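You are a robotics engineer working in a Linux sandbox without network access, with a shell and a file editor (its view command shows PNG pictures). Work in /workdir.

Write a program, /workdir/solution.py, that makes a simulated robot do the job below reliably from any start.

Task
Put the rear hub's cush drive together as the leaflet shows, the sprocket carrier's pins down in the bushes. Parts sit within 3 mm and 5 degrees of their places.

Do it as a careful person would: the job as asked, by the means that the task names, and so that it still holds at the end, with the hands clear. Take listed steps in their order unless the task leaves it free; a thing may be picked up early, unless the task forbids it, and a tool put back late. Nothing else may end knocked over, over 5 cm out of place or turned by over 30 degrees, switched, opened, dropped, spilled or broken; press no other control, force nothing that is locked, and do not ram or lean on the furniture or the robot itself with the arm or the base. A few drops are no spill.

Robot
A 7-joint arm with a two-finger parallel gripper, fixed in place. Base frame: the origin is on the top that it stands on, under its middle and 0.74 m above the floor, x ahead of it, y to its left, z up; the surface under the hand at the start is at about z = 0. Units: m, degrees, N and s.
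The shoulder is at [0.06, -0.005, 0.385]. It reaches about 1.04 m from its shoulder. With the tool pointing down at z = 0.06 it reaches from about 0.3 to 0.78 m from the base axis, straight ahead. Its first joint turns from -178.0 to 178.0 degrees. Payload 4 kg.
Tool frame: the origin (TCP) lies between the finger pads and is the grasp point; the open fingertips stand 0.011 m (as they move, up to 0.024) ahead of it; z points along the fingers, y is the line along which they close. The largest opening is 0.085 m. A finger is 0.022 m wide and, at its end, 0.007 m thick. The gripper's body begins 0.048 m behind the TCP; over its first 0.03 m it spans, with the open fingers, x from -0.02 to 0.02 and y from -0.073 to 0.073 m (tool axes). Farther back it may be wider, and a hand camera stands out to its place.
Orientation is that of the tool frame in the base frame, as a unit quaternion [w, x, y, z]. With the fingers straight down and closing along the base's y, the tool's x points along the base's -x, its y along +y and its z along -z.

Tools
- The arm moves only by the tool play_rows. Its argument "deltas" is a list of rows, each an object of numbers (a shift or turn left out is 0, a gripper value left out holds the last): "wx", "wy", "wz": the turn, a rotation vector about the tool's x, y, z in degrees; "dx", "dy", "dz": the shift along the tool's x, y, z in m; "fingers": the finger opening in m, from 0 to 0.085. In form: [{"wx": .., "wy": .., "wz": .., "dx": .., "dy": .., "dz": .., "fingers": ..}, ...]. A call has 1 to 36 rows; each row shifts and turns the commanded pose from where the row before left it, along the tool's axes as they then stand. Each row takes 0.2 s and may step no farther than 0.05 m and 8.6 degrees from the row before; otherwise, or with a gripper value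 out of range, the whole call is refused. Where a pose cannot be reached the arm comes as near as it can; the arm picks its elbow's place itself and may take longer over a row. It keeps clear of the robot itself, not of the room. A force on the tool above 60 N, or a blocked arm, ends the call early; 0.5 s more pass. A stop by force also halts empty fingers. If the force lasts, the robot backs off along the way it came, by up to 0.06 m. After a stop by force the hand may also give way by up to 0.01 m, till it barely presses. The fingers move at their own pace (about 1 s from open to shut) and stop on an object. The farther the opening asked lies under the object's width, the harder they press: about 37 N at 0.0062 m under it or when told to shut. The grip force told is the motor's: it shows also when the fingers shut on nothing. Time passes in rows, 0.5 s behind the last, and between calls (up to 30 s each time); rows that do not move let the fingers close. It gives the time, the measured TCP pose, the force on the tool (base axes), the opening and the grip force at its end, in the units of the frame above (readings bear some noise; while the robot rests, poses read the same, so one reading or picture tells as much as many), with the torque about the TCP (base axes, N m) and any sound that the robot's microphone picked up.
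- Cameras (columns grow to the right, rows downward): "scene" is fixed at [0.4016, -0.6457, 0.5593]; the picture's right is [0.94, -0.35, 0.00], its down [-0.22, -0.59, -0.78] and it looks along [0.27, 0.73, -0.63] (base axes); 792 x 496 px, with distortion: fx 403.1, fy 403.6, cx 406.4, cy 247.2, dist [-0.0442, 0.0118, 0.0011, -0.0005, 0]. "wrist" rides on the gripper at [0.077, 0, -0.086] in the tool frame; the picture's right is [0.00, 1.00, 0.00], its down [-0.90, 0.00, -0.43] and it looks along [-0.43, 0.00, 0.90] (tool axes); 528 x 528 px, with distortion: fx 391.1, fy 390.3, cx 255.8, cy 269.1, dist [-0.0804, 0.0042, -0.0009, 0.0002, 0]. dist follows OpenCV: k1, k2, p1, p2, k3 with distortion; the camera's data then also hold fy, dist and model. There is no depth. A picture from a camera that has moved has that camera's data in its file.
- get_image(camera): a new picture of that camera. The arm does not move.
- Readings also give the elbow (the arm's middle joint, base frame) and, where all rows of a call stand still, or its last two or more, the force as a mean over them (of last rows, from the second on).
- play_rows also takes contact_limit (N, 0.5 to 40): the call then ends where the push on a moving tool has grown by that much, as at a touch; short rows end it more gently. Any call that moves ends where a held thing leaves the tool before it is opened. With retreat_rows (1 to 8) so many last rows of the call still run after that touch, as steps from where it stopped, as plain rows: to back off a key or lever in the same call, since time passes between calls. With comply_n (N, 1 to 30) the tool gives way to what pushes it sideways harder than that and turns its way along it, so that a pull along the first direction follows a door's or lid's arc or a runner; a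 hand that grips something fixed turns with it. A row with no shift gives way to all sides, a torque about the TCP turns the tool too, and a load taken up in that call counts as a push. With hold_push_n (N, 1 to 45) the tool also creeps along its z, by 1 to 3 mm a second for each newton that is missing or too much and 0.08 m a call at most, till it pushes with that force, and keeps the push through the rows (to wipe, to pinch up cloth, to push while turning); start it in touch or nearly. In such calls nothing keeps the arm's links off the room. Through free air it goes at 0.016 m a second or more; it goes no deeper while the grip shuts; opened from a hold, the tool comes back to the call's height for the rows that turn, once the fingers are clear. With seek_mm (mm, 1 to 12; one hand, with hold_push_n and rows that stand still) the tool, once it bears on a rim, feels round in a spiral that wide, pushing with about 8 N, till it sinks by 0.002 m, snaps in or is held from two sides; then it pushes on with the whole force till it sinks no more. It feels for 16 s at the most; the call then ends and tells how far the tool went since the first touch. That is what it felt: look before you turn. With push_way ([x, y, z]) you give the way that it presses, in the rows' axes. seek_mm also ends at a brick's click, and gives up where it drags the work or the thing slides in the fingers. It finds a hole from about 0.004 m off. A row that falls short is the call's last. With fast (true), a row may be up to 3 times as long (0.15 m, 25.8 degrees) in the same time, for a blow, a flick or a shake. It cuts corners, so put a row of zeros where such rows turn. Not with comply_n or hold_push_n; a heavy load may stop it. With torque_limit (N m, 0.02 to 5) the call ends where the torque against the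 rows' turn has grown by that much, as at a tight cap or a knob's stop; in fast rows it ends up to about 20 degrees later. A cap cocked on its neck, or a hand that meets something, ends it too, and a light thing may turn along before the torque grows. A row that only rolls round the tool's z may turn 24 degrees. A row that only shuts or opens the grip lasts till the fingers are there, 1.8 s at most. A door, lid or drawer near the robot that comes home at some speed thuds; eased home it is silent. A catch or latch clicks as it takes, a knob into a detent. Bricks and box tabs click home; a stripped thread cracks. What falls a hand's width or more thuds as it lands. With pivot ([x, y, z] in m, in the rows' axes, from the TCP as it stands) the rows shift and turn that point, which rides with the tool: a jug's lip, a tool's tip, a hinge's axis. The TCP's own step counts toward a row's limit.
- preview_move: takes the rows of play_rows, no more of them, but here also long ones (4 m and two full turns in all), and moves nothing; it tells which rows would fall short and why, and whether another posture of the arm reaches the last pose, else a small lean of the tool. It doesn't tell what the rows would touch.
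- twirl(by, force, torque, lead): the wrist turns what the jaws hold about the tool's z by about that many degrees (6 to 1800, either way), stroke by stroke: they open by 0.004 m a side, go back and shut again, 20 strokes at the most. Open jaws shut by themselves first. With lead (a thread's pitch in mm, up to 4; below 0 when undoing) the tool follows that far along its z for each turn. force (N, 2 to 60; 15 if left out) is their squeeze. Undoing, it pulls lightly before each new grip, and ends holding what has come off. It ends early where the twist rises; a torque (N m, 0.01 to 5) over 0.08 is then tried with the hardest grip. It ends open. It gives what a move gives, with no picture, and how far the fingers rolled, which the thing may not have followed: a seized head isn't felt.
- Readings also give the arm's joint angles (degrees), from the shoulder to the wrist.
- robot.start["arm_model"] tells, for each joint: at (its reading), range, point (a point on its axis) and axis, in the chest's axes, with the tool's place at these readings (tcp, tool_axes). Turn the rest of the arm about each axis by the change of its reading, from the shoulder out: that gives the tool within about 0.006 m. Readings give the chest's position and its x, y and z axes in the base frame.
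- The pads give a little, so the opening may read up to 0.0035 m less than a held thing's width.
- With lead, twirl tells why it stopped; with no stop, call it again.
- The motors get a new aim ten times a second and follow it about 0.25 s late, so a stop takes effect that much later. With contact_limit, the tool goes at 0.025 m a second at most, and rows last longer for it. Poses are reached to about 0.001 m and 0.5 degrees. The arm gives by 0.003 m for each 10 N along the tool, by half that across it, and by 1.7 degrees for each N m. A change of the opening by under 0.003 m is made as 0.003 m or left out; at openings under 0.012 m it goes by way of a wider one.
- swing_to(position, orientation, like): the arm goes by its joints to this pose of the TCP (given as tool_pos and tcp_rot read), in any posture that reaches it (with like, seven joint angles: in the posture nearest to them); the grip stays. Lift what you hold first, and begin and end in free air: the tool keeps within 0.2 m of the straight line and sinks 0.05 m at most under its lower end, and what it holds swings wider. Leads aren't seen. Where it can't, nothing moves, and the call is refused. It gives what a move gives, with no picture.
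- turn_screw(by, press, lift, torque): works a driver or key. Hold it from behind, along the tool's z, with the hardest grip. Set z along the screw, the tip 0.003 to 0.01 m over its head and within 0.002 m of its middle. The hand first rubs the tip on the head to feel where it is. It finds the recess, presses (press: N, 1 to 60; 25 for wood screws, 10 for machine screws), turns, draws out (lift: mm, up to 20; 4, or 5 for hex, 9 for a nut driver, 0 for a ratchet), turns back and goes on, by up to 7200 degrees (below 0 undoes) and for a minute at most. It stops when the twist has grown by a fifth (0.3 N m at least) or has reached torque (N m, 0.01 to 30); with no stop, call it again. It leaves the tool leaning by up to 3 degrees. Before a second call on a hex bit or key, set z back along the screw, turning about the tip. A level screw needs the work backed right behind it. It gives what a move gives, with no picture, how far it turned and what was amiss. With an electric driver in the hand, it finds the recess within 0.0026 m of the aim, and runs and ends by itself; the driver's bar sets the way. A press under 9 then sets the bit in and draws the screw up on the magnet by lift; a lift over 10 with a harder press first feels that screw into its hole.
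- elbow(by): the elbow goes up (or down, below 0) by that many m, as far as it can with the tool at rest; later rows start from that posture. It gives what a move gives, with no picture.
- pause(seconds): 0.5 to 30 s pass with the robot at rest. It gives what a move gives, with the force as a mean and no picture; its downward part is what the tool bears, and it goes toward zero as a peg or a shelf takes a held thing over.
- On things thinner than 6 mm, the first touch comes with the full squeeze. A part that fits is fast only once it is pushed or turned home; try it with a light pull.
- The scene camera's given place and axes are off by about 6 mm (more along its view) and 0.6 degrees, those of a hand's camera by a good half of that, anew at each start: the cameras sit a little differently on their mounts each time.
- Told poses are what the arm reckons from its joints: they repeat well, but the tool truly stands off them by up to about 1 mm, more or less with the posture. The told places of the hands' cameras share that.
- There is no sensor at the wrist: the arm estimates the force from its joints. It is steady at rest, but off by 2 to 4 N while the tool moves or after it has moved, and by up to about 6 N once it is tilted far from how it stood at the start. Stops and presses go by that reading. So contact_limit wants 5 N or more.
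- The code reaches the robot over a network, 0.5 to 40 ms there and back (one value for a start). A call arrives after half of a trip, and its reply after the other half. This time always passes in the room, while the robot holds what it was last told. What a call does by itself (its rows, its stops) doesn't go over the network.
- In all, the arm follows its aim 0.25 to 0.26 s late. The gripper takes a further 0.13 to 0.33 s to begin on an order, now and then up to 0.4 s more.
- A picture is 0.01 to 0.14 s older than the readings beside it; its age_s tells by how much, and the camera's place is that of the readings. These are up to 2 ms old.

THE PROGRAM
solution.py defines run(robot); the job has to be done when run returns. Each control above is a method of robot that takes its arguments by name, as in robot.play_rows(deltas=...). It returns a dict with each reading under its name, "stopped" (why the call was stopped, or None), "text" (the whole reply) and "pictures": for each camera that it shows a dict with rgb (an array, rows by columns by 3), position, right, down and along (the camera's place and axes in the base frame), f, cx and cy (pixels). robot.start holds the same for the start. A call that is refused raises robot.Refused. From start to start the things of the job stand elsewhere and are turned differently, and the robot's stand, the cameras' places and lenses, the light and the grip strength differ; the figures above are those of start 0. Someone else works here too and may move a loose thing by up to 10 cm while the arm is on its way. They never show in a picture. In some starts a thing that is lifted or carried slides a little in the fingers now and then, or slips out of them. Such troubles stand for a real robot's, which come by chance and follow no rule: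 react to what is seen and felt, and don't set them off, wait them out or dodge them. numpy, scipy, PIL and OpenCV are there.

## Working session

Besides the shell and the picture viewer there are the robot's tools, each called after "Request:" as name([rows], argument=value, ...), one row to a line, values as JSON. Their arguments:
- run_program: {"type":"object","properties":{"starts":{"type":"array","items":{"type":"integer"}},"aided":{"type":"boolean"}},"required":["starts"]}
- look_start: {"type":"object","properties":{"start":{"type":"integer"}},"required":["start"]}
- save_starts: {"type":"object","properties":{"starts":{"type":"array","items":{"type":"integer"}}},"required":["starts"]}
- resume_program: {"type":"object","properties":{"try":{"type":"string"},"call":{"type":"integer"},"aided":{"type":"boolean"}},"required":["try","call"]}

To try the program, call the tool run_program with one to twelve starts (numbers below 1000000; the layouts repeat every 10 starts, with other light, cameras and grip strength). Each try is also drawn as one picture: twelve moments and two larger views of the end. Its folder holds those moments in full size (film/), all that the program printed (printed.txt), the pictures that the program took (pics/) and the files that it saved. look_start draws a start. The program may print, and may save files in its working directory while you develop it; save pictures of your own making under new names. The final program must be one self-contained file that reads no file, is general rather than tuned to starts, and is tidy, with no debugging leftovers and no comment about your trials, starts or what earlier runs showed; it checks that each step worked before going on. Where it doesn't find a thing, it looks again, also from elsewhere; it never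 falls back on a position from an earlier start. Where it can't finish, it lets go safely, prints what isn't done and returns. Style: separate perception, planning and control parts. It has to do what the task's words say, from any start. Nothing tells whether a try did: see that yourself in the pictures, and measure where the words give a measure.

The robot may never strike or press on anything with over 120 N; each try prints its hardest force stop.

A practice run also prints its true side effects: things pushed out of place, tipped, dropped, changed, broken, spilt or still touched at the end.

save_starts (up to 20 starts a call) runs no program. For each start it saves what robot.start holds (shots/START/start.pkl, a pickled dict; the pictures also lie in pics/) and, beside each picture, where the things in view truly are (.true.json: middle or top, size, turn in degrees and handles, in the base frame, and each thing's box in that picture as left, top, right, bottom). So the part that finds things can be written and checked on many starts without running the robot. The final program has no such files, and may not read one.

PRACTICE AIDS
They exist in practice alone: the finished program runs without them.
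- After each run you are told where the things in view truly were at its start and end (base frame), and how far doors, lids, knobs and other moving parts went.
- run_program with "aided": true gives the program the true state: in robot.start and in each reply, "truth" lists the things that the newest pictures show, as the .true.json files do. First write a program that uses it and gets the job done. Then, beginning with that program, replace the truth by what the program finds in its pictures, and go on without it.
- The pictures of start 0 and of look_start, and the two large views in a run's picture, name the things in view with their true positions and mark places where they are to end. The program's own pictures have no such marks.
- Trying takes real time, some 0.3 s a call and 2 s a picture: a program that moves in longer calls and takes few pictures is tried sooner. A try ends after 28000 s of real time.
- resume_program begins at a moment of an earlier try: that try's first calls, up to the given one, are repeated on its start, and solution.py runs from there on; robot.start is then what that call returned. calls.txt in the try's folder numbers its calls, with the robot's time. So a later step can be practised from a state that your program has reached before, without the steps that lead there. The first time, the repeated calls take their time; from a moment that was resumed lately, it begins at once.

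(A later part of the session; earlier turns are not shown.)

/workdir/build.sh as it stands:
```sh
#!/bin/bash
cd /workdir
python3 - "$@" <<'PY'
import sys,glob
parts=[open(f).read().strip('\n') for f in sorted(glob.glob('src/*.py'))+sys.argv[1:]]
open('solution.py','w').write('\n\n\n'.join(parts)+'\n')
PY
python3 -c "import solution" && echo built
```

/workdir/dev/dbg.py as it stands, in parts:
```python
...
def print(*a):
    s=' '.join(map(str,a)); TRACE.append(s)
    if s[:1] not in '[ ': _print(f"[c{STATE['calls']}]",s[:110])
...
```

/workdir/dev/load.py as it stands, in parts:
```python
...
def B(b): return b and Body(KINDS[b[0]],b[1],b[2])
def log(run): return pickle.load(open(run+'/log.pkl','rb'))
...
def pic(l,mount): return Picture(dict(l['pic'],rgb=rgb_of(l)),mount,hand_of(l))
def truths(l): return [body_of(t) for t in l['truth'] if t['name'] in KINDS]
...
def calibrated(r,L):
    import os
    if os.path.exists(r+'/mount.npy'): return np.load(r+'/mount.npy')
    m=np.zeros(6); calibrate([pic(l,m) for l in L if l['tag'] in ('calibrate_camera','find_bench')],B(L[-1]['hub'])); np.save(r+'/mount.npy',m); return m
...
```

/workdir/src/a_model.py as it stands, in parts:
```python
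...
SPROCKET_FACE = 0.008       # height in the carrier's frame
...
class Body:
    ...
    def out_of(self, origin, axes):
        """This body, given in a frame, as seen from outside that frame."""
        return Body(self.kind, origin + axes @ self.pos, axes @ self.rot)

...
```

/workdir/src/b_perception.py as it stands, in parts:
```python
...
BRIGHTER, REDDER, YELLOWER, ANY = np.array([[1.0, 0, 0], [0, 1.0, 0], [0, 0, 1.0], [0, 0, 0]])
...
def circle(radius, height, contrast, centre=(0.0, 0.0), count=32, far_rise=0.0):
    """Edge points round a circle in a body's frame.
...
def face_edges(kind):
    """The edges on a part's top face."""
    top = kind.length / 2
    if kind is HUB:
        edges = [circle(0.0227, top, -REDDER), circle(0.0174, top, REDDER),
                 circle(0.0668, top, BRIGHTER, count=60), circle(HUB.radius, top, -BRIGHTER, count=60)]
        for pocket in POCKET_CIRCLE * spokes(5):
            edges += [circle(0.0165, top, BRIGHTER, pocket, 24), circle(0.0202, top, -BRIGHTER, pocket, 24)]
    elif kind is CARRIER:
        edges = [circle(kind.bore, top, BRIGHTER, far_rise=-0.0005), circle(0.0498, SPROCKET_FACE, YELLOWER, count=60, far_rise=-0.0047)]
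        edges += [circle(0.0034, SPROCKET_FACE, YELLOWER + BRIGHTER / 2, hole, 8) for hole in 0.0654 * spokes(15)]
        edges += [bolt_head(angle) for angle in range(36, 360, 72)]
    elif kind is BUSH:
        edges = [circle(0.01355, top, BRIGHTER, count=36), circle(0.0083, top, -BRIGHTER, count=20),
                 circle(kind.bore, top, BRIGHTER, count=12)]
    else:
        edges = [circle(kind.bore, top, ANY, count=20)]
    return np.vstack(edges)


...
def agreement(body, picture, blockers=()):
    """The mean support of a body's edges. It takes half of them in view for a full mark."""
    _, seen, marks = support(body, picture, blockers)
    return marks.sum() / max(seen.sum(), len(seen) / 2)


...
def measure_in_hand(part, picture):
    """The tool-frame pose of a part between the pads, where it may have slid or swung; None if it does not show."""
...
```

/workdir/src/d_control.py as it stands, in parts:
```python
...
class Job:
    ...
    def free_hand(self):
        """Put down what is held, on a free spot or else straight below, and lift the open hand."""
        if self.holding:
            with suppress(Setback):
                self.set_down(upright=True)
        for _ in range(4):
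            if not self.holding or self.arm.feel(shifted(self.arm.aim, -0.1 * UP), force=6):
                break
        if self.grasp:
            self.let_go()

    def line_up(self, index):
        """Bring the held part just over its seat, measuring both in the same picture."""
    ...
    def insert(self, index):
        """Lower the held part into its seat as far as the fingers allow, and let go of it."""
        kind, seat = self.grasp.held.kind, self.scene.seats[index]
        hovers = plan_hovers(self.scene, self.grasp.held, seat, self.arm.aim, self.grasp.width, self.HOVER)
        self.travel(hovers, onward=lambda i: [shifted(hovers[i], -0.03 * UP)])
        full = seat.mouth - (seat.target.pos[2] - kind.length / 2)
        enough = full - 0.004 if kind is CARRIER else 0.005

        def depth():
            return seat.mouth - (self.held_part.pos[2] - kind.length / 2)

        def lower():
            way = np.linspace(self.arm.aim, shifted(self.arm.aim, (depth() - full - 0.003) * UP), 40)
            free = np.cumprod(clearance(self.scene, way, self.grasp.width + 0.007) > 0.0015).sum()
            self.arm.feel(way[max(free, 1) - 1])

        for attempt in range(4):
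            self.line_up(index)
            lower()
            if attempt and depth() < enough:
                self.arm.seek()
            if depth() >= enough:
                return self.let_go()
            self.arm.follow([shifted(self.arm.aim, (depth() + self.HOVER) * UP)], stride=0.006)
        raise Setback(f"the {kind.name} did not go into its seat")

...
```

```bash
cd /workdir && python3 /tmp/t22.py; cp src/b_perception.py /tmp/b_old.py
python3 - <<'E'
s=open('src/b_perception.py').read()
s=s.replace("circle(0.0498, SPROCKET_FACE, YELLOWER, count=60, far_rise=-0.0047)]","circle(0.0498, SPROCKET_FACE - 0.001, YELLOWER, count=60, far_rise=-0.0047)]")
s=s.replace("circle(0.0034, SPROCKET_FACE, YELLOWER + BRIGHTER / 2, hole, 8)","circle(0.0034, SPROCKET_FACE - 0.001, YELLOWER + BRIGHTER / 2, hole, 8)")
open('src/b_perception.py','w').write(s)
E
python3 /tmp/t22.py
```

```text
('far', 'all') 37 [ 0.61 -0.07  0.    0.  ] [1.15 0.97 0.   0.  ]
('far', 'bolts') 37 [ 0.05 -0.08 -0.56 -0.01] [1.19 1.01 0.15 0.17]
('far', 'bore') 37 [ 0.4  -0.05 -0.21  0.02] [1.24 1.16 0.26 0.45]
('far', 'boss') 37 [ 0.16 -0.12 -0.45 -0.04] [1.33 1.01 0.55 0.35]
('far', 'disc') 37 [ 0.63 -0.09  0.02 -0.02] [1.17 0.94 0.11 0.12]
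('far', 'holes') 37 [ 0.7  -0.06  0.09  0.01] [1.14 0.96 0.05 0.04]
('held', 'all') 17 [ 0.52 -0.08  0.    0.  ] [0.87 0.92 0.01 0.  ]
('held', 'bolts') 17 [ 0.07 -0.03 -0.45  0.05] [0.94 0.88 0.28 0.13]
('held', 'bore') 17 [ 0.16 -0.15 -0.36 -0.06] [0.96 0.91 0.16 0.06]
('held', 'boss') 17 [-0.65 -0.18 -1.17 -0.09] [0.97 0.92 0.17 0.1 ]
('held', 'disc') 17 [ 0.73 -0.07  0.21  0.02] [0.88 0.97 0.08 0.12]
('held', 'holes') 17 [ 0.53 -0.07  0.01  0.02] [0.88 0.92 0.07 0.08]
('far', 'all') 37 [ 0.39 -0.1   0.    0.  ] [1.14 0.97 0.01 0.01]
('far', 'bolts') 37 [ 0.05 -0.08 -0.34  0.02] [1.19 1.01 0.14 0.15]
('far', 'bore') 37 [ 0.4  -0.05  0.02  0.05] [1.24 1.17 0.27 0.43]
('far', 'boss') 37 [ 0.11 -0.13 -0.28 -0.03] [1.34 0.96 0.57 0.33]
('far', 'disc') 37 [ 0.39 -0.11  0.01 -0.02] [1.16 0.95 0.24 0.24]
('far', 'holes') 37 [ 0.42 -0.08  0.03  0.02] [1.15 0.95 0.05 0.07]
('held', 'all') 17 [ 0.27 -0.12 -0.   -0.  ] [0.91 0.9  0.01 0.02]
('held', 'bolts') 17 [ 0.03 -0.   -0.24  0.11] [0.95 0.91 0.28 0.13]
('held', 'bore') 17 [ 0.16 -0.15 -0.11 -0.03] [0.96 0.91 0.1  0.05]
('held', 'boss') 17 [-0.65 -0.17 -0.92 -0.05] [0.97 0.92 0.15 0.11]
('held', 'disc') 17 [ 0.46 -0.12  0.19 -0.  ] [0.87 0.93 0.09 0.1 ]
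('held', 'holes') 17 [ 0.3  -0.27  0.03 -0.15] [0.87 0.89 0.17 0.16]
```

```bash
cd /workdir && cat /tmp/t13.py | head -40; ls /tmp/t*.py; cat runs/012_start202/trace.txt | head -120
```

```text
exec(open('/workdir/dev/load.py').read())
res={}
for r in RUNS[int(sys.argv[1])::2]:
    L=log(r); m=calibrated(r,L)
    for i,l in enumerate(L):
        if not l['held']: continue
        p=pic(l,m); h=B(l['held']); e=h.out_of(*p.hand[:2]); T=[b for b in truths(l) if b.kind is h.kind]
        t=min(T,key=lambda b:np.linalg.norm(b.pos-e.pos))
        g=measure_in_hand(h,p)
        if g is None: print(r[-3:],i,l['tag'],h.kind.name[:6],'NONE',((t.pos-e.pos)*1e3).round(1)); continue
        w=g.out_of(*p.hand[:2]); line=f"{r[-3:]} {i} {l['tag'][:6]} {h.kind.name[:6]} lean {h.tilt:.0f} agr {agreement(w,p):.2f} vs truth(tool) {((w.pos-t.pos)@p.hand[1]*1e3).round(1)} tilt {w.tilt:.1f}/{t.tilt:.1f}"
        if h.kind is CARRIER: line+=f" yaw {wrap(w.yaw-t.yaw,72):.1f}"
        if l['tag']=='insert':
            s=scene_of(r,L,l); ref=s.hub if h.kind in (TUBE,BUSH) else s.seats[6].target if h.kind is SPACER else s.hub
            if h.kind is SPACER: ref=[b for b in truths(l) if b.kind is CARRIER][0]
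            blk=[w]+[b for b in s.fitted() if b.kind is not ref.kind and h.kind is not SPACER]
            q=fit(ref,p,blk,.004,leeway(.005,1e-5,.01,5)); 
            line+=f" | ref agr {agreement(q,p,blk):.2f} d {((q.pos-ref.pos)@p.hand[1]*1e3).round(1)} yaw {wrap(q.yaw-ref.yaw,72):.1f} REL {(((w.pos-t.pos)-(q.pos-ref.pos))[:2]*1e3).round(1)}"
        print(line)
/tmp/t1.py
/tmp/t10.py
/tmp/t11.py
/tmp/t12.py
/tmp/t13.py
/tmp/t14.py
/tmp/t15.py
/tmp/t16.py
/tmp/t17.py
/tmp/t18.py
/tmp/t19.py
/tmp/t2.py
/tmp/t20.py
/tmp/t21.py
/tmp/t22.py
/tmp/t3.py
/tmp/t4.py
/tmp/t5.py
/tmp/t6.py
/tmp/t7.py
/tmp/t8.py
/tmp/t9.py
[0s c0] find_bench
[13s c10] calibrate_camera
       elbow tcp [0.2104, 0.427, 0.1741] F [0.2, -0.4, 0.3] w 0.0851 E 0.7172 J [58, 38, -19, 103, 17, 42, 19] 
      observe 3 [] ['cush '] 
      observe 6 [] ['cush ', 'black'] FALSE ['bush[364.8, 286.8, 27.0]t0.0']
      observe 6 [] ['cush '] 
      observe 6 [] ['cush '] 
      observe 6 [] ['cush '] 
      observe 6 [] ['cush '] 
      observe 6 [] ['cush '] 
[30s c23] search 
      observe 6 [] ['cush '] 
      observe 6 [] ['cush '] 
      observe 8 [] [] 
[69s c32] search 
[69s c32] pick tube[382.4, 534.1, 31.0]t0.0 fit
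      observe 8 [] [] 
       play_rows tcp [0.3818, 0.5332, 0.0594] F [0.3, 0.5, 1.1] w 0.0419 E 0.5541 J [49, 67, -22, 64, 25, 54, 46] 
[86s c40] insert 0
       play_rows tcp [0.2056, 0.4287, 0.0718] F [-0.1, -0.9, 5.1] w 0.0259 E 0.6562 J [59, 50, -17, 106, 28, 28, 25] 
[98s c47] confirm {0}
[98s c48] search 
[98s c48] pick bush[191.5, 590.1, 27.0]t0.0 fit
      observe 7 [0] [] 
       play_rows tcp [0.1929, 0.5892, 0.0513] F [1.3, -0.1, 0.2] w 0.0461 E 0.565 J [68, 65, -20, 70, 24, 49, 27] 
[110s c56] insert 1
       play_rows tcp [0.2522, 0.4294, 0.0688] F [0.0, -0.9, -0.3] w 0.0301 E 0.645 J [54, 52, -18, 101, 28, 32, 29] 
[121s c63] confirm {0, 1}
[121s c64] search 
[121s c64] pick bush[264.0, 650.7, 27.0]t0.0 fit
      observe 6 [0, 1] [] 
       play_rows tcp [0.2635, 0.6499, 0.0509] F [0.1, 0.0, 0.7] w 0.0464 E 0.4962 J [66, 75, -21, 44, 23, 64, 38] 
[133s c72] insert 2
       play_rows tcp [0.2194, 0.4736, 0.0685] F [1.5, 0.6, -1.3] w 0.0301 E 0.632 J [60, 54, -18, 94, 26, 36, 27] 
[144s c79] confirm {0, 1, 2}
[146s c83] search 
[146s c83] pick bush[56.1, 529.3, 15.0]t90.0 stand
      observe 5 [0, 1, 2] [] 
       play_rows tcp [0.0446, 0.5272, 0.0315] F [1.4, -1.0, -0.8] w 0.0464 E 0.5368 J [105, 69, -12, 80, 57, 62, 31] 
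       play_rows tcp [0.0464, 0.5274, 0.031] F [1.3, -1.5, -1.2] w 0.0464 E 0.5391 J [105, 69, -12, 81, 58, 61, 31] 
[162s c92] set_down
       play_rows tcp [0.1864, 0.6114, 0.038] F [-0.9, -0.3, 1.5] w 0.0296 E 0.3601 J [36, 94, -60, 53, 15, 62, 102] stopped in row 6: the force on the tool changed by as much a
[176s c99] search 
[176s c99] pick bush[171.5, 616.4, 27.0]t0.0 fit
       elbow tcp [0.1858, 0.6118, 0.0981] F [0.2, -0.5, -0.6] w 0.04 E 0.494 J [50, 75, -14, 58, -40, 69, 127] 
      observe 5 [0, 1, 2] [] 
       play_rows tcp [0.1717, 0.6161, 0.051] F [0.5, -0.2, 2.0] w 0.0456 E 0.555 J [86, 66, 15, 64, -17, 52, 95] 
[192s c108] insert 3
       play_rows tcp [0.1669, 0.4572, 0.068] F [0.7, 0.1, 0.9] w 0.0296 E 0.652 J [85, 50, 12, 102, -17, 30, 102] 
[202s c115] confirm {0, 1, 2, 3}
[202s c116] search 
[202s c116] pick bush[63.9, 697.1, 15.0]t90.0 stand
      observe 5 [0, 1, 2, 3] [] FALSE ['bush[436.6, 705.6, 15.0]t90.0', 'spacer[400.8, 653.3, 23.7]t85.0']
       play_rows tcp [0.0546, 0.6928, 0.0326] F [0.9, -1.6, -0.8] w 0.0461 E 0.4531 J [105, 81, 4, 40, 32, 66, 59] 
[220s c124] set_down
       play_rows tcp [0.152, 0.5987, 0.0376] F [1.5, -3.3, 3.2] w 0.0301 E 0.4161 J [108, 86, 7, 48, 46, 80, -135] 
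[239s c132] search 
[239s c132] pick bush[172.2, 596.6, 27.0]t0.0 fit
      observe 5 [0, 1, 2, 3] [] FALSE ['bush[436.6, 705.6, 15.0]t90.0', 'spacer[400.8, 653.3, 23.7]t85.0']
       play_rows tcp [0.1708, 0.5965, 0.0505] F [0.2, 0.1, 0.3] w 0.0456 E 0.5589 J [69, 66, -22, 69, 26, 50, -96] 
       play_rows tcp [0.1712, 0.5967, 0.1017] F [-0.1, 0.5, -1.3] w 0.0 E 0.59 J [68, 61, -23, 69, 25, 55, -95] stopped in row 8: the held thing left the tool; the commanded pose is now the measured one
Looking again: the arm stopped short (stopped in row 8: the held thing left the tool; the commanded pose is now the measured one).
[252s c140] recover
      observe 5 [0, 1, 2, 3] [] FALSE ['bush[436.6, 705.6, 15.0]t90.0', 'spacer[400.8, 653.3, 23.7]t85.0']
[258s c145]  search 
[258s c145] search 
[258s c145] pick bush[171.2, 600.5, 27.0]t0.0 fit
      observe 5 [0, 1, 2, 3] [] FALSE ['bush[436.6, 705.6, 15.0]t90.0', 'spacer[400.8, 653.3, 23.7]t85.0']
       play_rows tcp [0.1708, 0.6007, 0.0512] F [-0.2, 0.9, 2.0] w 0.0464 E 0.5578 J [70, 66, -22, 68, 26, 50, -96] 
       play_rows tcp [0.1705, 0.6008, 0.0995] F [-0.2, -0.2, -0.3] w 0.0 E 0.588 J [69, 62, -22, 68, 24, 55, -95] stopped in row 7: the held thing left the tool; the commanded pose is now the measured one
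Looking again: the arm stopped short (stopped in row 7: the held thing left the tool; the commanded pose is now the measured one).
[270s c153] recover
      observe 5 [0, 1, 2, 3] [] FALSE ['bush[436.6, 705.6, 15.0]t90.0', 'spacer[400.8, 653.3, 23.7]t85.0']
[276s c158]  search 
[276s c158] search 
[276s c158] pick bush[171.2, 597.8, 27.0]t0.0 fit
      observe 5 [0, 1, 2, 3] [] FALSE ['bush[436.6, 705.6, 15.0]t90.0', 'spacer[400.8, 653.3, 23.7]t85.0']
       play_rows tcp [0.1704, 0.5979, 0.0502] F [0.1, -0.4, 0.1] w 0.0461 E 0.56 J [70, 66, -21, 68, 25, 50, -95] 
[288s c166] insert 4
       play_rows tcp [0.1677, 0.4021, 0.0683] F [0.3, 1.4, 0.5] w 0.0296 E 0.665 J [63, 49, -16, 112, 29, 23, -101] 
[300s c173] confirm {0, 1, 2, 3, 4}
[300s c174] search 
[300s c174] pick bush[436.6, 705.6, 15.0]t90.0 shift
      observe 4 [0, 1, 2, 3, 4] [] FALSE ['spacer[400.8, 653.3, 23.7]t85.0']
Looking again: the cush bush is not as it was seen.
[307s c177] recover
      observe 3 [0, 1, 2, 3, 4] [] 
[312s c181]  search 
[312s c181] search 
[312s c181] pick bush[418.1, 704.4, 15.0]t90.0 stand
      observe 3 [0, 1, 2, 3, 4] [] 
       play_rows tcp [0.4047, 0.7025, 0.0327] F [1.3, -0.6, -1.8] w 0.0464 E 0.382 J [84, 90, 19, 27, 31, 60, -106] 
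[328s c189] set_down
       play_rows tcp [0.2085, 0.5942, 0.0404] F [-0.9, 0.4, 0.0] w 0.0301 E 0.4011 J [49, 88, -31, 37, -10, 80, -60] stopped in row 6: the force on the tool changed by as much a
[342s c196] search 
[342s c196] pick bush[191.0, 596.2, 27.0]t0.0 fit
      observe 3 [0, 1, 2, 3, 4] [] 
       play_rows tcp [0.1883, 0.5957, 0.0511] F [-0.4, 0.1, 0.2] w 0.0456 E 0.569 J [74, 64, -8, 68, 10, 48, -84] 
[354s c204] insert 5
       play_rows tcp [0.2193, 0.3853, 0.0693] F [-0.6, -0.3, 0.2] w 0.0296 E 0.67 J [61, 47, -8, 112, 14, 22, -80] 
[366s c211] confirm {0, 1, 2, 3, 4, 5}
[366s c212] search 
[366s c212] pick carrier[239.9, 231.0, 38.0]t0.9 fit
      observe 2 [0, 1, 2, 3, 4, 5] [] 
       play_rows tcp [0.241, 0.2291, 0.0701] F [-0.5, -0.4, 1.4] w 0.0664 E 0.694 J [51, 43, 0, 137, 18, -1, -69] 
[379s c220] insert 6
       play_rows tcp [0.2053, 0.4304, 0.0947] F [0.1, 0.2, -5.6] w 0.0499 E 0.678 J [65, 46, -10, 106, 14, 28, -84] stopped in row 9: the force on the tool changed by as much a
[392s c227] confirm {6}
[392s c228] search 
[392s c228] pick spacer[365.9, 286.2, 30.0]t0.0 fit
      observe 1 [0, 1, 2, 3, 4, 5, 6] [] 
       play_rows tcp [0.3661, 0.2849, 0.0567] F [0.3, 1.5, 1.5] w 0.0477 E 0.6611 J [37, 49, -8, 112, 18, 20, -59] 
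[404s c236] insert 7
       play_rows tcp [0.2051, 0.4307, 0.1107] F [-0.3, 0.5, -1.6] w 0.0307 E 0.6849 J [64, 45, -10, 104, 12, 32, -81] 
[416s c243] confirm {6, 7}
[416s c244] withdraw
The cush drive is together.
```

```bash
cd /workdir && cat > /tmp/t23.py <<'E'
exec(open('/workdir/dev/load.py').read())
for r in sorted(x[:-8] for x in glob.glob('/workdir/runs/01[0-9]_*/log.pkl')):
    L=log(r); m=L[-1]['mount'] if 'mount' in L[-1] and r.split('/')[-1]>='012' else calibrated(r,L)
    for i,l in enumerate(L):
        if not l['held'] or 'carrier' not in l['held'][0]: continue
        p=pic(l,m); h=B(l['held']); e=h.out_of(*p.hand[:2]); t=[b for b in truths(l) if b.kind is h.kind][0]
        g=measure_in_hand(e,p); w=g.out_of(*p.hand[:2])
        print(r[-3:],i,round(agreement(w,p),2),((w.pos-t.pos)@p.hand[1]*1e3).round(1),round(w.tilt,1))
E
python3 /tmp/t23.py
python3 - <<'E'
s=open('/workdir/src/d_control.py').read()
s=s.replace("""        for attempt in range(4):
            self.line_up(index)
            lower()
            if attempt and depth() < enough:""","""        for _ in range(4):
            self.line_up(index)
            lower()
            if depth() < enough:""")
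open('/workdir/src/d_control.py','w').write(s)
E
./build.sh dev/dbg.py
```

```text
rt2 45 0.41 [ 1.3 -0.2 -1.1] 0.6
101 36 0.38 [ 1.1 -1.6 -0.9] 0.1
103 46 0.42 [ 1.8  1.2 -0.2] 0.6
104 38 0.42 [ 0.2  1.1 -0.2] 0.2
107 44 0.43 [-0.3 -1.  -0.5] 0.3
108 42 0.43 [ 1.4  1.6 -0.2] 1.5
109 36 0.39 [-0.2  0.9 -0.6] 0.6
200 37 0.41 [ 1.   0.1 -1.2] 0.8
202 54 0.4 [ 0.3 -0.2 -0.6] 0.4
208 45 0.45 [-0.6 -0.3 -0.9] 1.1
built
```

Request:
run_program(starts=[303,301,304,305,306,307,309], aided=true)

```text
start 303: the program ran to its end; ended at 400 s after 229 calls; force stops 0; side effects: none; picture: runs/013_start303/film.png
truly, at the start (base frame, m): brass distance tube middle [0.454, 0.377, 0.013], turned 90.0 degrees; cush bush middle [0.308, 0.753, 0.015], turned -179.0 degrees; cush bush middle [0.191, 0.604, 0.027], turned -117.0 degrees; cush bush middle [0.377, 0.692, 0.027], turned 123.0 degrees; cush bush middle [0.123, 0.55, 0.015], turned 90.0 degrees; cush bush middle [0.365, 0.64, 0.027], turned -90.0 degrees; sprocket carrier middle [0.377, 0.191, 0.037], turned 177.0 degrees; black axle spacer middle [0.382, 0.373, 0.03], turned 25.0 degrees; rear wheel hub middle [0.255, 0.43, 0.028], turned -90.0 degrees; rear hub board middle [0.29, 0.43, 0.006], turned -90.0 degrees; cush drive leaflet middle [0.57, 0.43, 0.133], turned -90.0 degrees
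truly, at the end (base frame, m): brass distance tube middle [0.255, 0.43, 0.043], turned -53.0 degrees; cush bush middle [0.269, 0.385, 0.039], turned -104.0 degrees; sprocket carrier middle [0.255, 0.431, 0.061], turned -162.0 degrees; black axle spacer middle [0.255, 0.431, 0.08], turned 18.0 degrees; rear wheel hub middle [0.255, 0.43, 0.028], turned -90.0 degrees; rear hub board middle [0.29, 0.43, 0.006], turned -90.0 degrees; cush drive leaflet middle [0.57, 0.43, 0.133], turned -90.0 degrees
[c229] The cush drive is together.
[c229] real 569 cpu 55 pictures 55

start 301: the program ran to its end; ended at 386 s after 233 calls; force stops 0; side effects: none; picture: runs/013_start301/film.png
truly, at the start (base frame, m): brass distance tube middle [0.402, 0.596, 0.031], turned -109.0 degrees; cush bush middle [0.224, 0.635, 0.027], turned -112.0 degrees; cush bush middle [0.465, 0.703, 0.015], turned -88.0 degrees; cush bush middle [0.211, 0.704, 0.027], turned -132.0 degrees; cush bush middle [0.176, 0.565, 0.027], turned 112.0 degrees; cush bush middle [0.365, 0.64, 0.027], turned -90.0 degrees; sprocket carrier middle [0.315, 0.209, 0.037], turned -172.0 degrees; black axle spacer middle [0.336, 0.578, 0.03], turned -8.0 degrees; rear wheel hub middle [0.255, 0.43, 0.028], turned -90.0 degrees; rear hub board middle [0.29, 0.43, 0.006], turned -90.0 degrees; cush drive leaflet middle [0.56, 0.456, 0.133], turned -89.0 degrees
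truly, at the end (base frame, m): brass distance tube middle [0.255, 0.43, 0.043], turned -111.0 degrees; sprocket carrier middle [0.255, 0.431, 0.061], turned -162.0 degrees; black axle spacer middle [0.255, 0.431, 0.08], turned -9.0 degrees; rear wheel hub middle [0.255, 0.43, 0.028], turned -90.0 degrees; rear hub board middle [0.29, 0.43, 0.006], turned -90.0 degrees; cush drive leaflet middle [0.56, 0.456, 0.133], turned -89.0 degrees
[c55] Looking again: the cush bush is not between the fingers.
[c101] Looking again: the arm stopped short (stopped in row 6: the held thing left the tool; the commanded pose is no
[c114] Looking again: the arm stopped short (stopped in row 9: the held thing left the tool; the commanded pose is no
[c179] Looking again: the arm stopped short (stopped in row 10: the held thing left the tool; the commanded pose is n
[c233] The cush drive is together.
[c233] real 564 cpu 59 pictures 57

start 304: the program ran to its end; ended at 353 s after 217 calls; force stops 0; side effects: none; picture: runs/013_start304/film.png
truly, at the start (base frame, m): brass distance tube middle [0.379, 0.557, 0.031], turned 23.0 degrees; cush bush middle [0.127, 0.555, 0.027], turned -5.0 degrees; cush bush middle [0.152, 0.717, 0.027], turned -65.0 degrees; cush bush middle [0.278, 0.694, 0.027], turned 38.0 degrees; cush bush middle [0.345, 0.755, 0.015], turned 3.0 degrees; cush bush middle [0.358, 0.651, 0.027], turned 167.0 degrees; sprocket carrier middle [0.291, 0.168, 0.037], turned -107.0 degrees; black axle spacer middle [0.335, 0.429, 0.03], turned 63.0 degrees; cush drive leaflet middle [0.512, 0.428, 0.133], turned -90.0 degrees; orange t-shirt middle [0.303, -0.102, 0.035], its own corners (two of the hem, then the upper outer ends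) [[0.298, -0.183, 0.002], [0.28, -0.107, 0.001], [0.401, -0.086, 0.001], [0.23, -0.163, 0.003]], the middle of its top edge [0.356, -0.01, 0.002], 17% lying open
truly, at the end (base frame, m): brass distance tube middle [0.205, 0.43, 0.043], turned 23.0 degrees; sprocket carrier middle [0.206, 0.43, 0.061], turned -90.0 degrees; black axle spacer middle [0.206, 0.43, 0.08], turned 64.0 degrees; rear wheel hub middle [0.205, 0.43, 0.028], turned -90.0 degrees; rear hub board middle [0.24, 0.43, 0.006], turned -90.0 degrees; cush drive leaflet middle [0.512, 0.428, 0.133], turned -90.0 degrees
[c179] Looking again: the arm stopped short (stopped in row 6: the held thing left the tool; the commanded pose is no
[c217] The cush drive is together.
[c217] real 537 cpu 61 pictures 57

start 305: the program ran to its end; ended at 387 s after 227 calls; force stops 0; side effects: none; picture: runs/013_start305/film.png
truly, at the start (base frame, m): brass distance tube middle [0.371, 0.343, 0.031], turned -37.0 degrees; cush bush middle [0.242, 0.575, 0.027], turned 162.0 degrees; cush bush middle [0.145, 0.566, 0.027], turned 149.0 degrees; cush bush middle [0.235, 0.702, 0.027], turned 93.0 degrees; cush bush middle [0.306, 0.759, 0.015], turned -177.0 degrees; cush bush middle [0.292, 0.647, 0.027], turned 66.0 degrees; sprocket carrier middle [0.24, 0.23, 0.037], turned -90.0 degrees; black axle spacer middle [0.38, 0.617, 0.03], turned -45.0 degrees; rear wheel hub middle [0.205, 0.43, 0.028], turned -90.0 degrees; rear hub board middle [0.24, 0.43, 0.006], turned -90.0 degrees
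truly, at the end (base frame, m): brass distance tube middle [0.205, 0.43, 0.043], turned -36.0 degrees; sprocket carrier middle [0.205, 0.431, 0.061], turned -90.0 degrees; black axle spacer middle [0.205, 0.431, 0.08], turned -44.0 degrees; rear wheel hub middle [0.205, 0.43, 0.028], turned -90.0 degrees; rear hub board middle [0.24, 0.43, 0.006], turned -90.0 degrees; cush drive leaflet middle [0.517, 0.43, 0.133], turned -90.0 degrees
[c127] Looking again: the arm stopped short (stopped in row 9: the held thing left the tool; the commanded pose is no
[c189] Looking again: the arm stopped short (stopped in row 5: the held thing left the tool; the commanded pose is no
[c227] The cush drive is together.
[c227] real 579 cpu 69 pictures 58

start 306: the program ran to its end; ended at 293 s after 171 calls; force stops 0; side effects: none; picture: runs/013_start306/film.png
truly, at the start (base frame, m): brass distance tube middle [0.379, 0.323, 0.031], turned -134.0 degrees; cush bush middle [0.165, 0.521, 0.027], turned -126.0 degrees; cush bush middle [0.124, 0.654, 0.015], turned 89.0 degrees; cush bush middle [0.228, 0.642, 0.027], turned -9.0 degrees; cush bush middle [0.325, 0.607, 0.027], turned 107.0 degrees; cush bush middle [0.316, 0.522, 0.027], turned 106.0 degrees; sprocket carrier middle [0.29, 0.18, 0.037], turned -90.0 degrees; black axle spacer middle [0.416, 0.389, 0.03], turned 141.0 degrees
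truly, at the end (base frame, m): brass distance tube middle [0.255, 0.38, 0.043], turned -135.0 degrees; sprocket carrier middle [0.255, 0.381, 0.061], turned -90.0 degrees; black axle spacer middle [0.255, 0.381, 0.08], turned 142.0 degrees; rear wheel hub middle [0.255, 0.38, 0.028], turned -90.0 degrees; rear hub board middle [0.29, 0.38, 0.006], turned -90.0 degrees; cush drive leaflet middle [0.564, 0.389, 0.133], turned -89.0 degrees
[c171] The cush drive is together.
[c171] real 436 cpu 42 pictures 43

start 307: the program ran to its end; ended at 297 s after 178 calls; force stops 0; side effects: none; picture: runs/013_start307/film.png
truly, at the start (base frame, m): brass distance tube middle [0.311, 0.344, 0.031], turned 32.0 degrees; cush bush middle [0.189, 0.709, 0.027], turned 78.0 degrees; cush bush middle [0.088, 0.695, 0.027], turned 150.0 degrees; cush bush middle [0.158, 0.602, 0.027], turned -178.0 degrees; cush bush middle [0.254, 0.809, 0.015], turned -3.0 degrees; cush bush middle [0.265, 0.69, 0.027], turned -90.0 degrees; sprocket carrier middle [0.19, 0.28, 0.037], turned -90.0 degrees; black axle spacer middle [0.316, 0.452, 0.03], turned -80.0 degrees; cush drive leaflet middle [0.459, 0.507, 0.133], turned -91.0 degrees; rear wheel hub middle [0.155, 0.48, 0.028], turned -90.0 degrees; rear hub board middle [0.19, 0.48, 0.006], turned -90.0 degrees
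truly, at the end (base frame, m): brass distance tube middle [0.155, 0.48, 0.043], turned 32.0 degrees; sprocket carrier middle [0.155, 0.481, 0.061], turned -90.0 degrees; black axle spacer middle [0.155, 0.481, 0.08], turned -81.0 degrees; rear wheel hub middle [0.155, 0.48, 0.028], turned -90.0 degrees; rear hub board middle [0.19, 0.48, 0.006], turned -90.0 degrees; cush drive leaflet middle [0.459, 0.507, 0.133], turned -91.0 degrees
[c124] Looking again: the arm stopped short (stopped in row 24: the held thing left the tool; the commanded pose is n
[c178] The cush drive is together.
[c178] real 454 cpu 51 pictures 46

start 309: the program ran to its end; ended at 424 s after 237 calls; force stops 0; side effects: none; picture: runs/013_start309/film.png
truly, at the start (base frame, m): brass distance tube middle [0.422, 0.539, 0.031], turned 18.0 degrees; cush bush middle [0.244, 0.807, 0.015], turned -4.0 degrees; cush bush middle [0.167, 0.609, 0.027], turned 119.0 degrees; cush bush middle [0.319, 0.765, 0.027], turned 177.0 degrees; cush bush middle [0.151, 0.723, 0.027], turned -162.0 degrees; cush bush middle [0.314, 0.69, 0.027], turned -103.0 degrees; sprocket carrier middle [0.29, 0.28, 0.037], turned -90.0 degrees; black axle spacer middle [0.454, 0.307, 0.015], turned 89.0 degrees; rear wheel hub middle [0.255, 0.48, 0.028], turned -90.0 degrees
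truly, at the end (base frame, m): brass distance tube middle [0.255, 0.48, 0.043], turned 18.0 degrees; sprocket carrier middle [0.255, 0.481, 0.061], turned -90.0 degrees; black axle spacer middle [0.255, 0.481, 0.08], turned -82.0 degrees; rear wheel hub middle [0.255, 0.48, 0.028], turned -90.0 degrees; rear hub board middle [0.29, 0.48, 0.006], turned -90.0 degrees; cush drive leaflet middle [0.571, 0.48, 0.133], turned -90.0 degrees
[c51] Looking again: the cush bush is not as it was seen.
[c185] Looking again: the black axle spacer is not between the fingers.
[c237] The cush drive is together.
[c237] real 610 cpu 57 pictures 59
```

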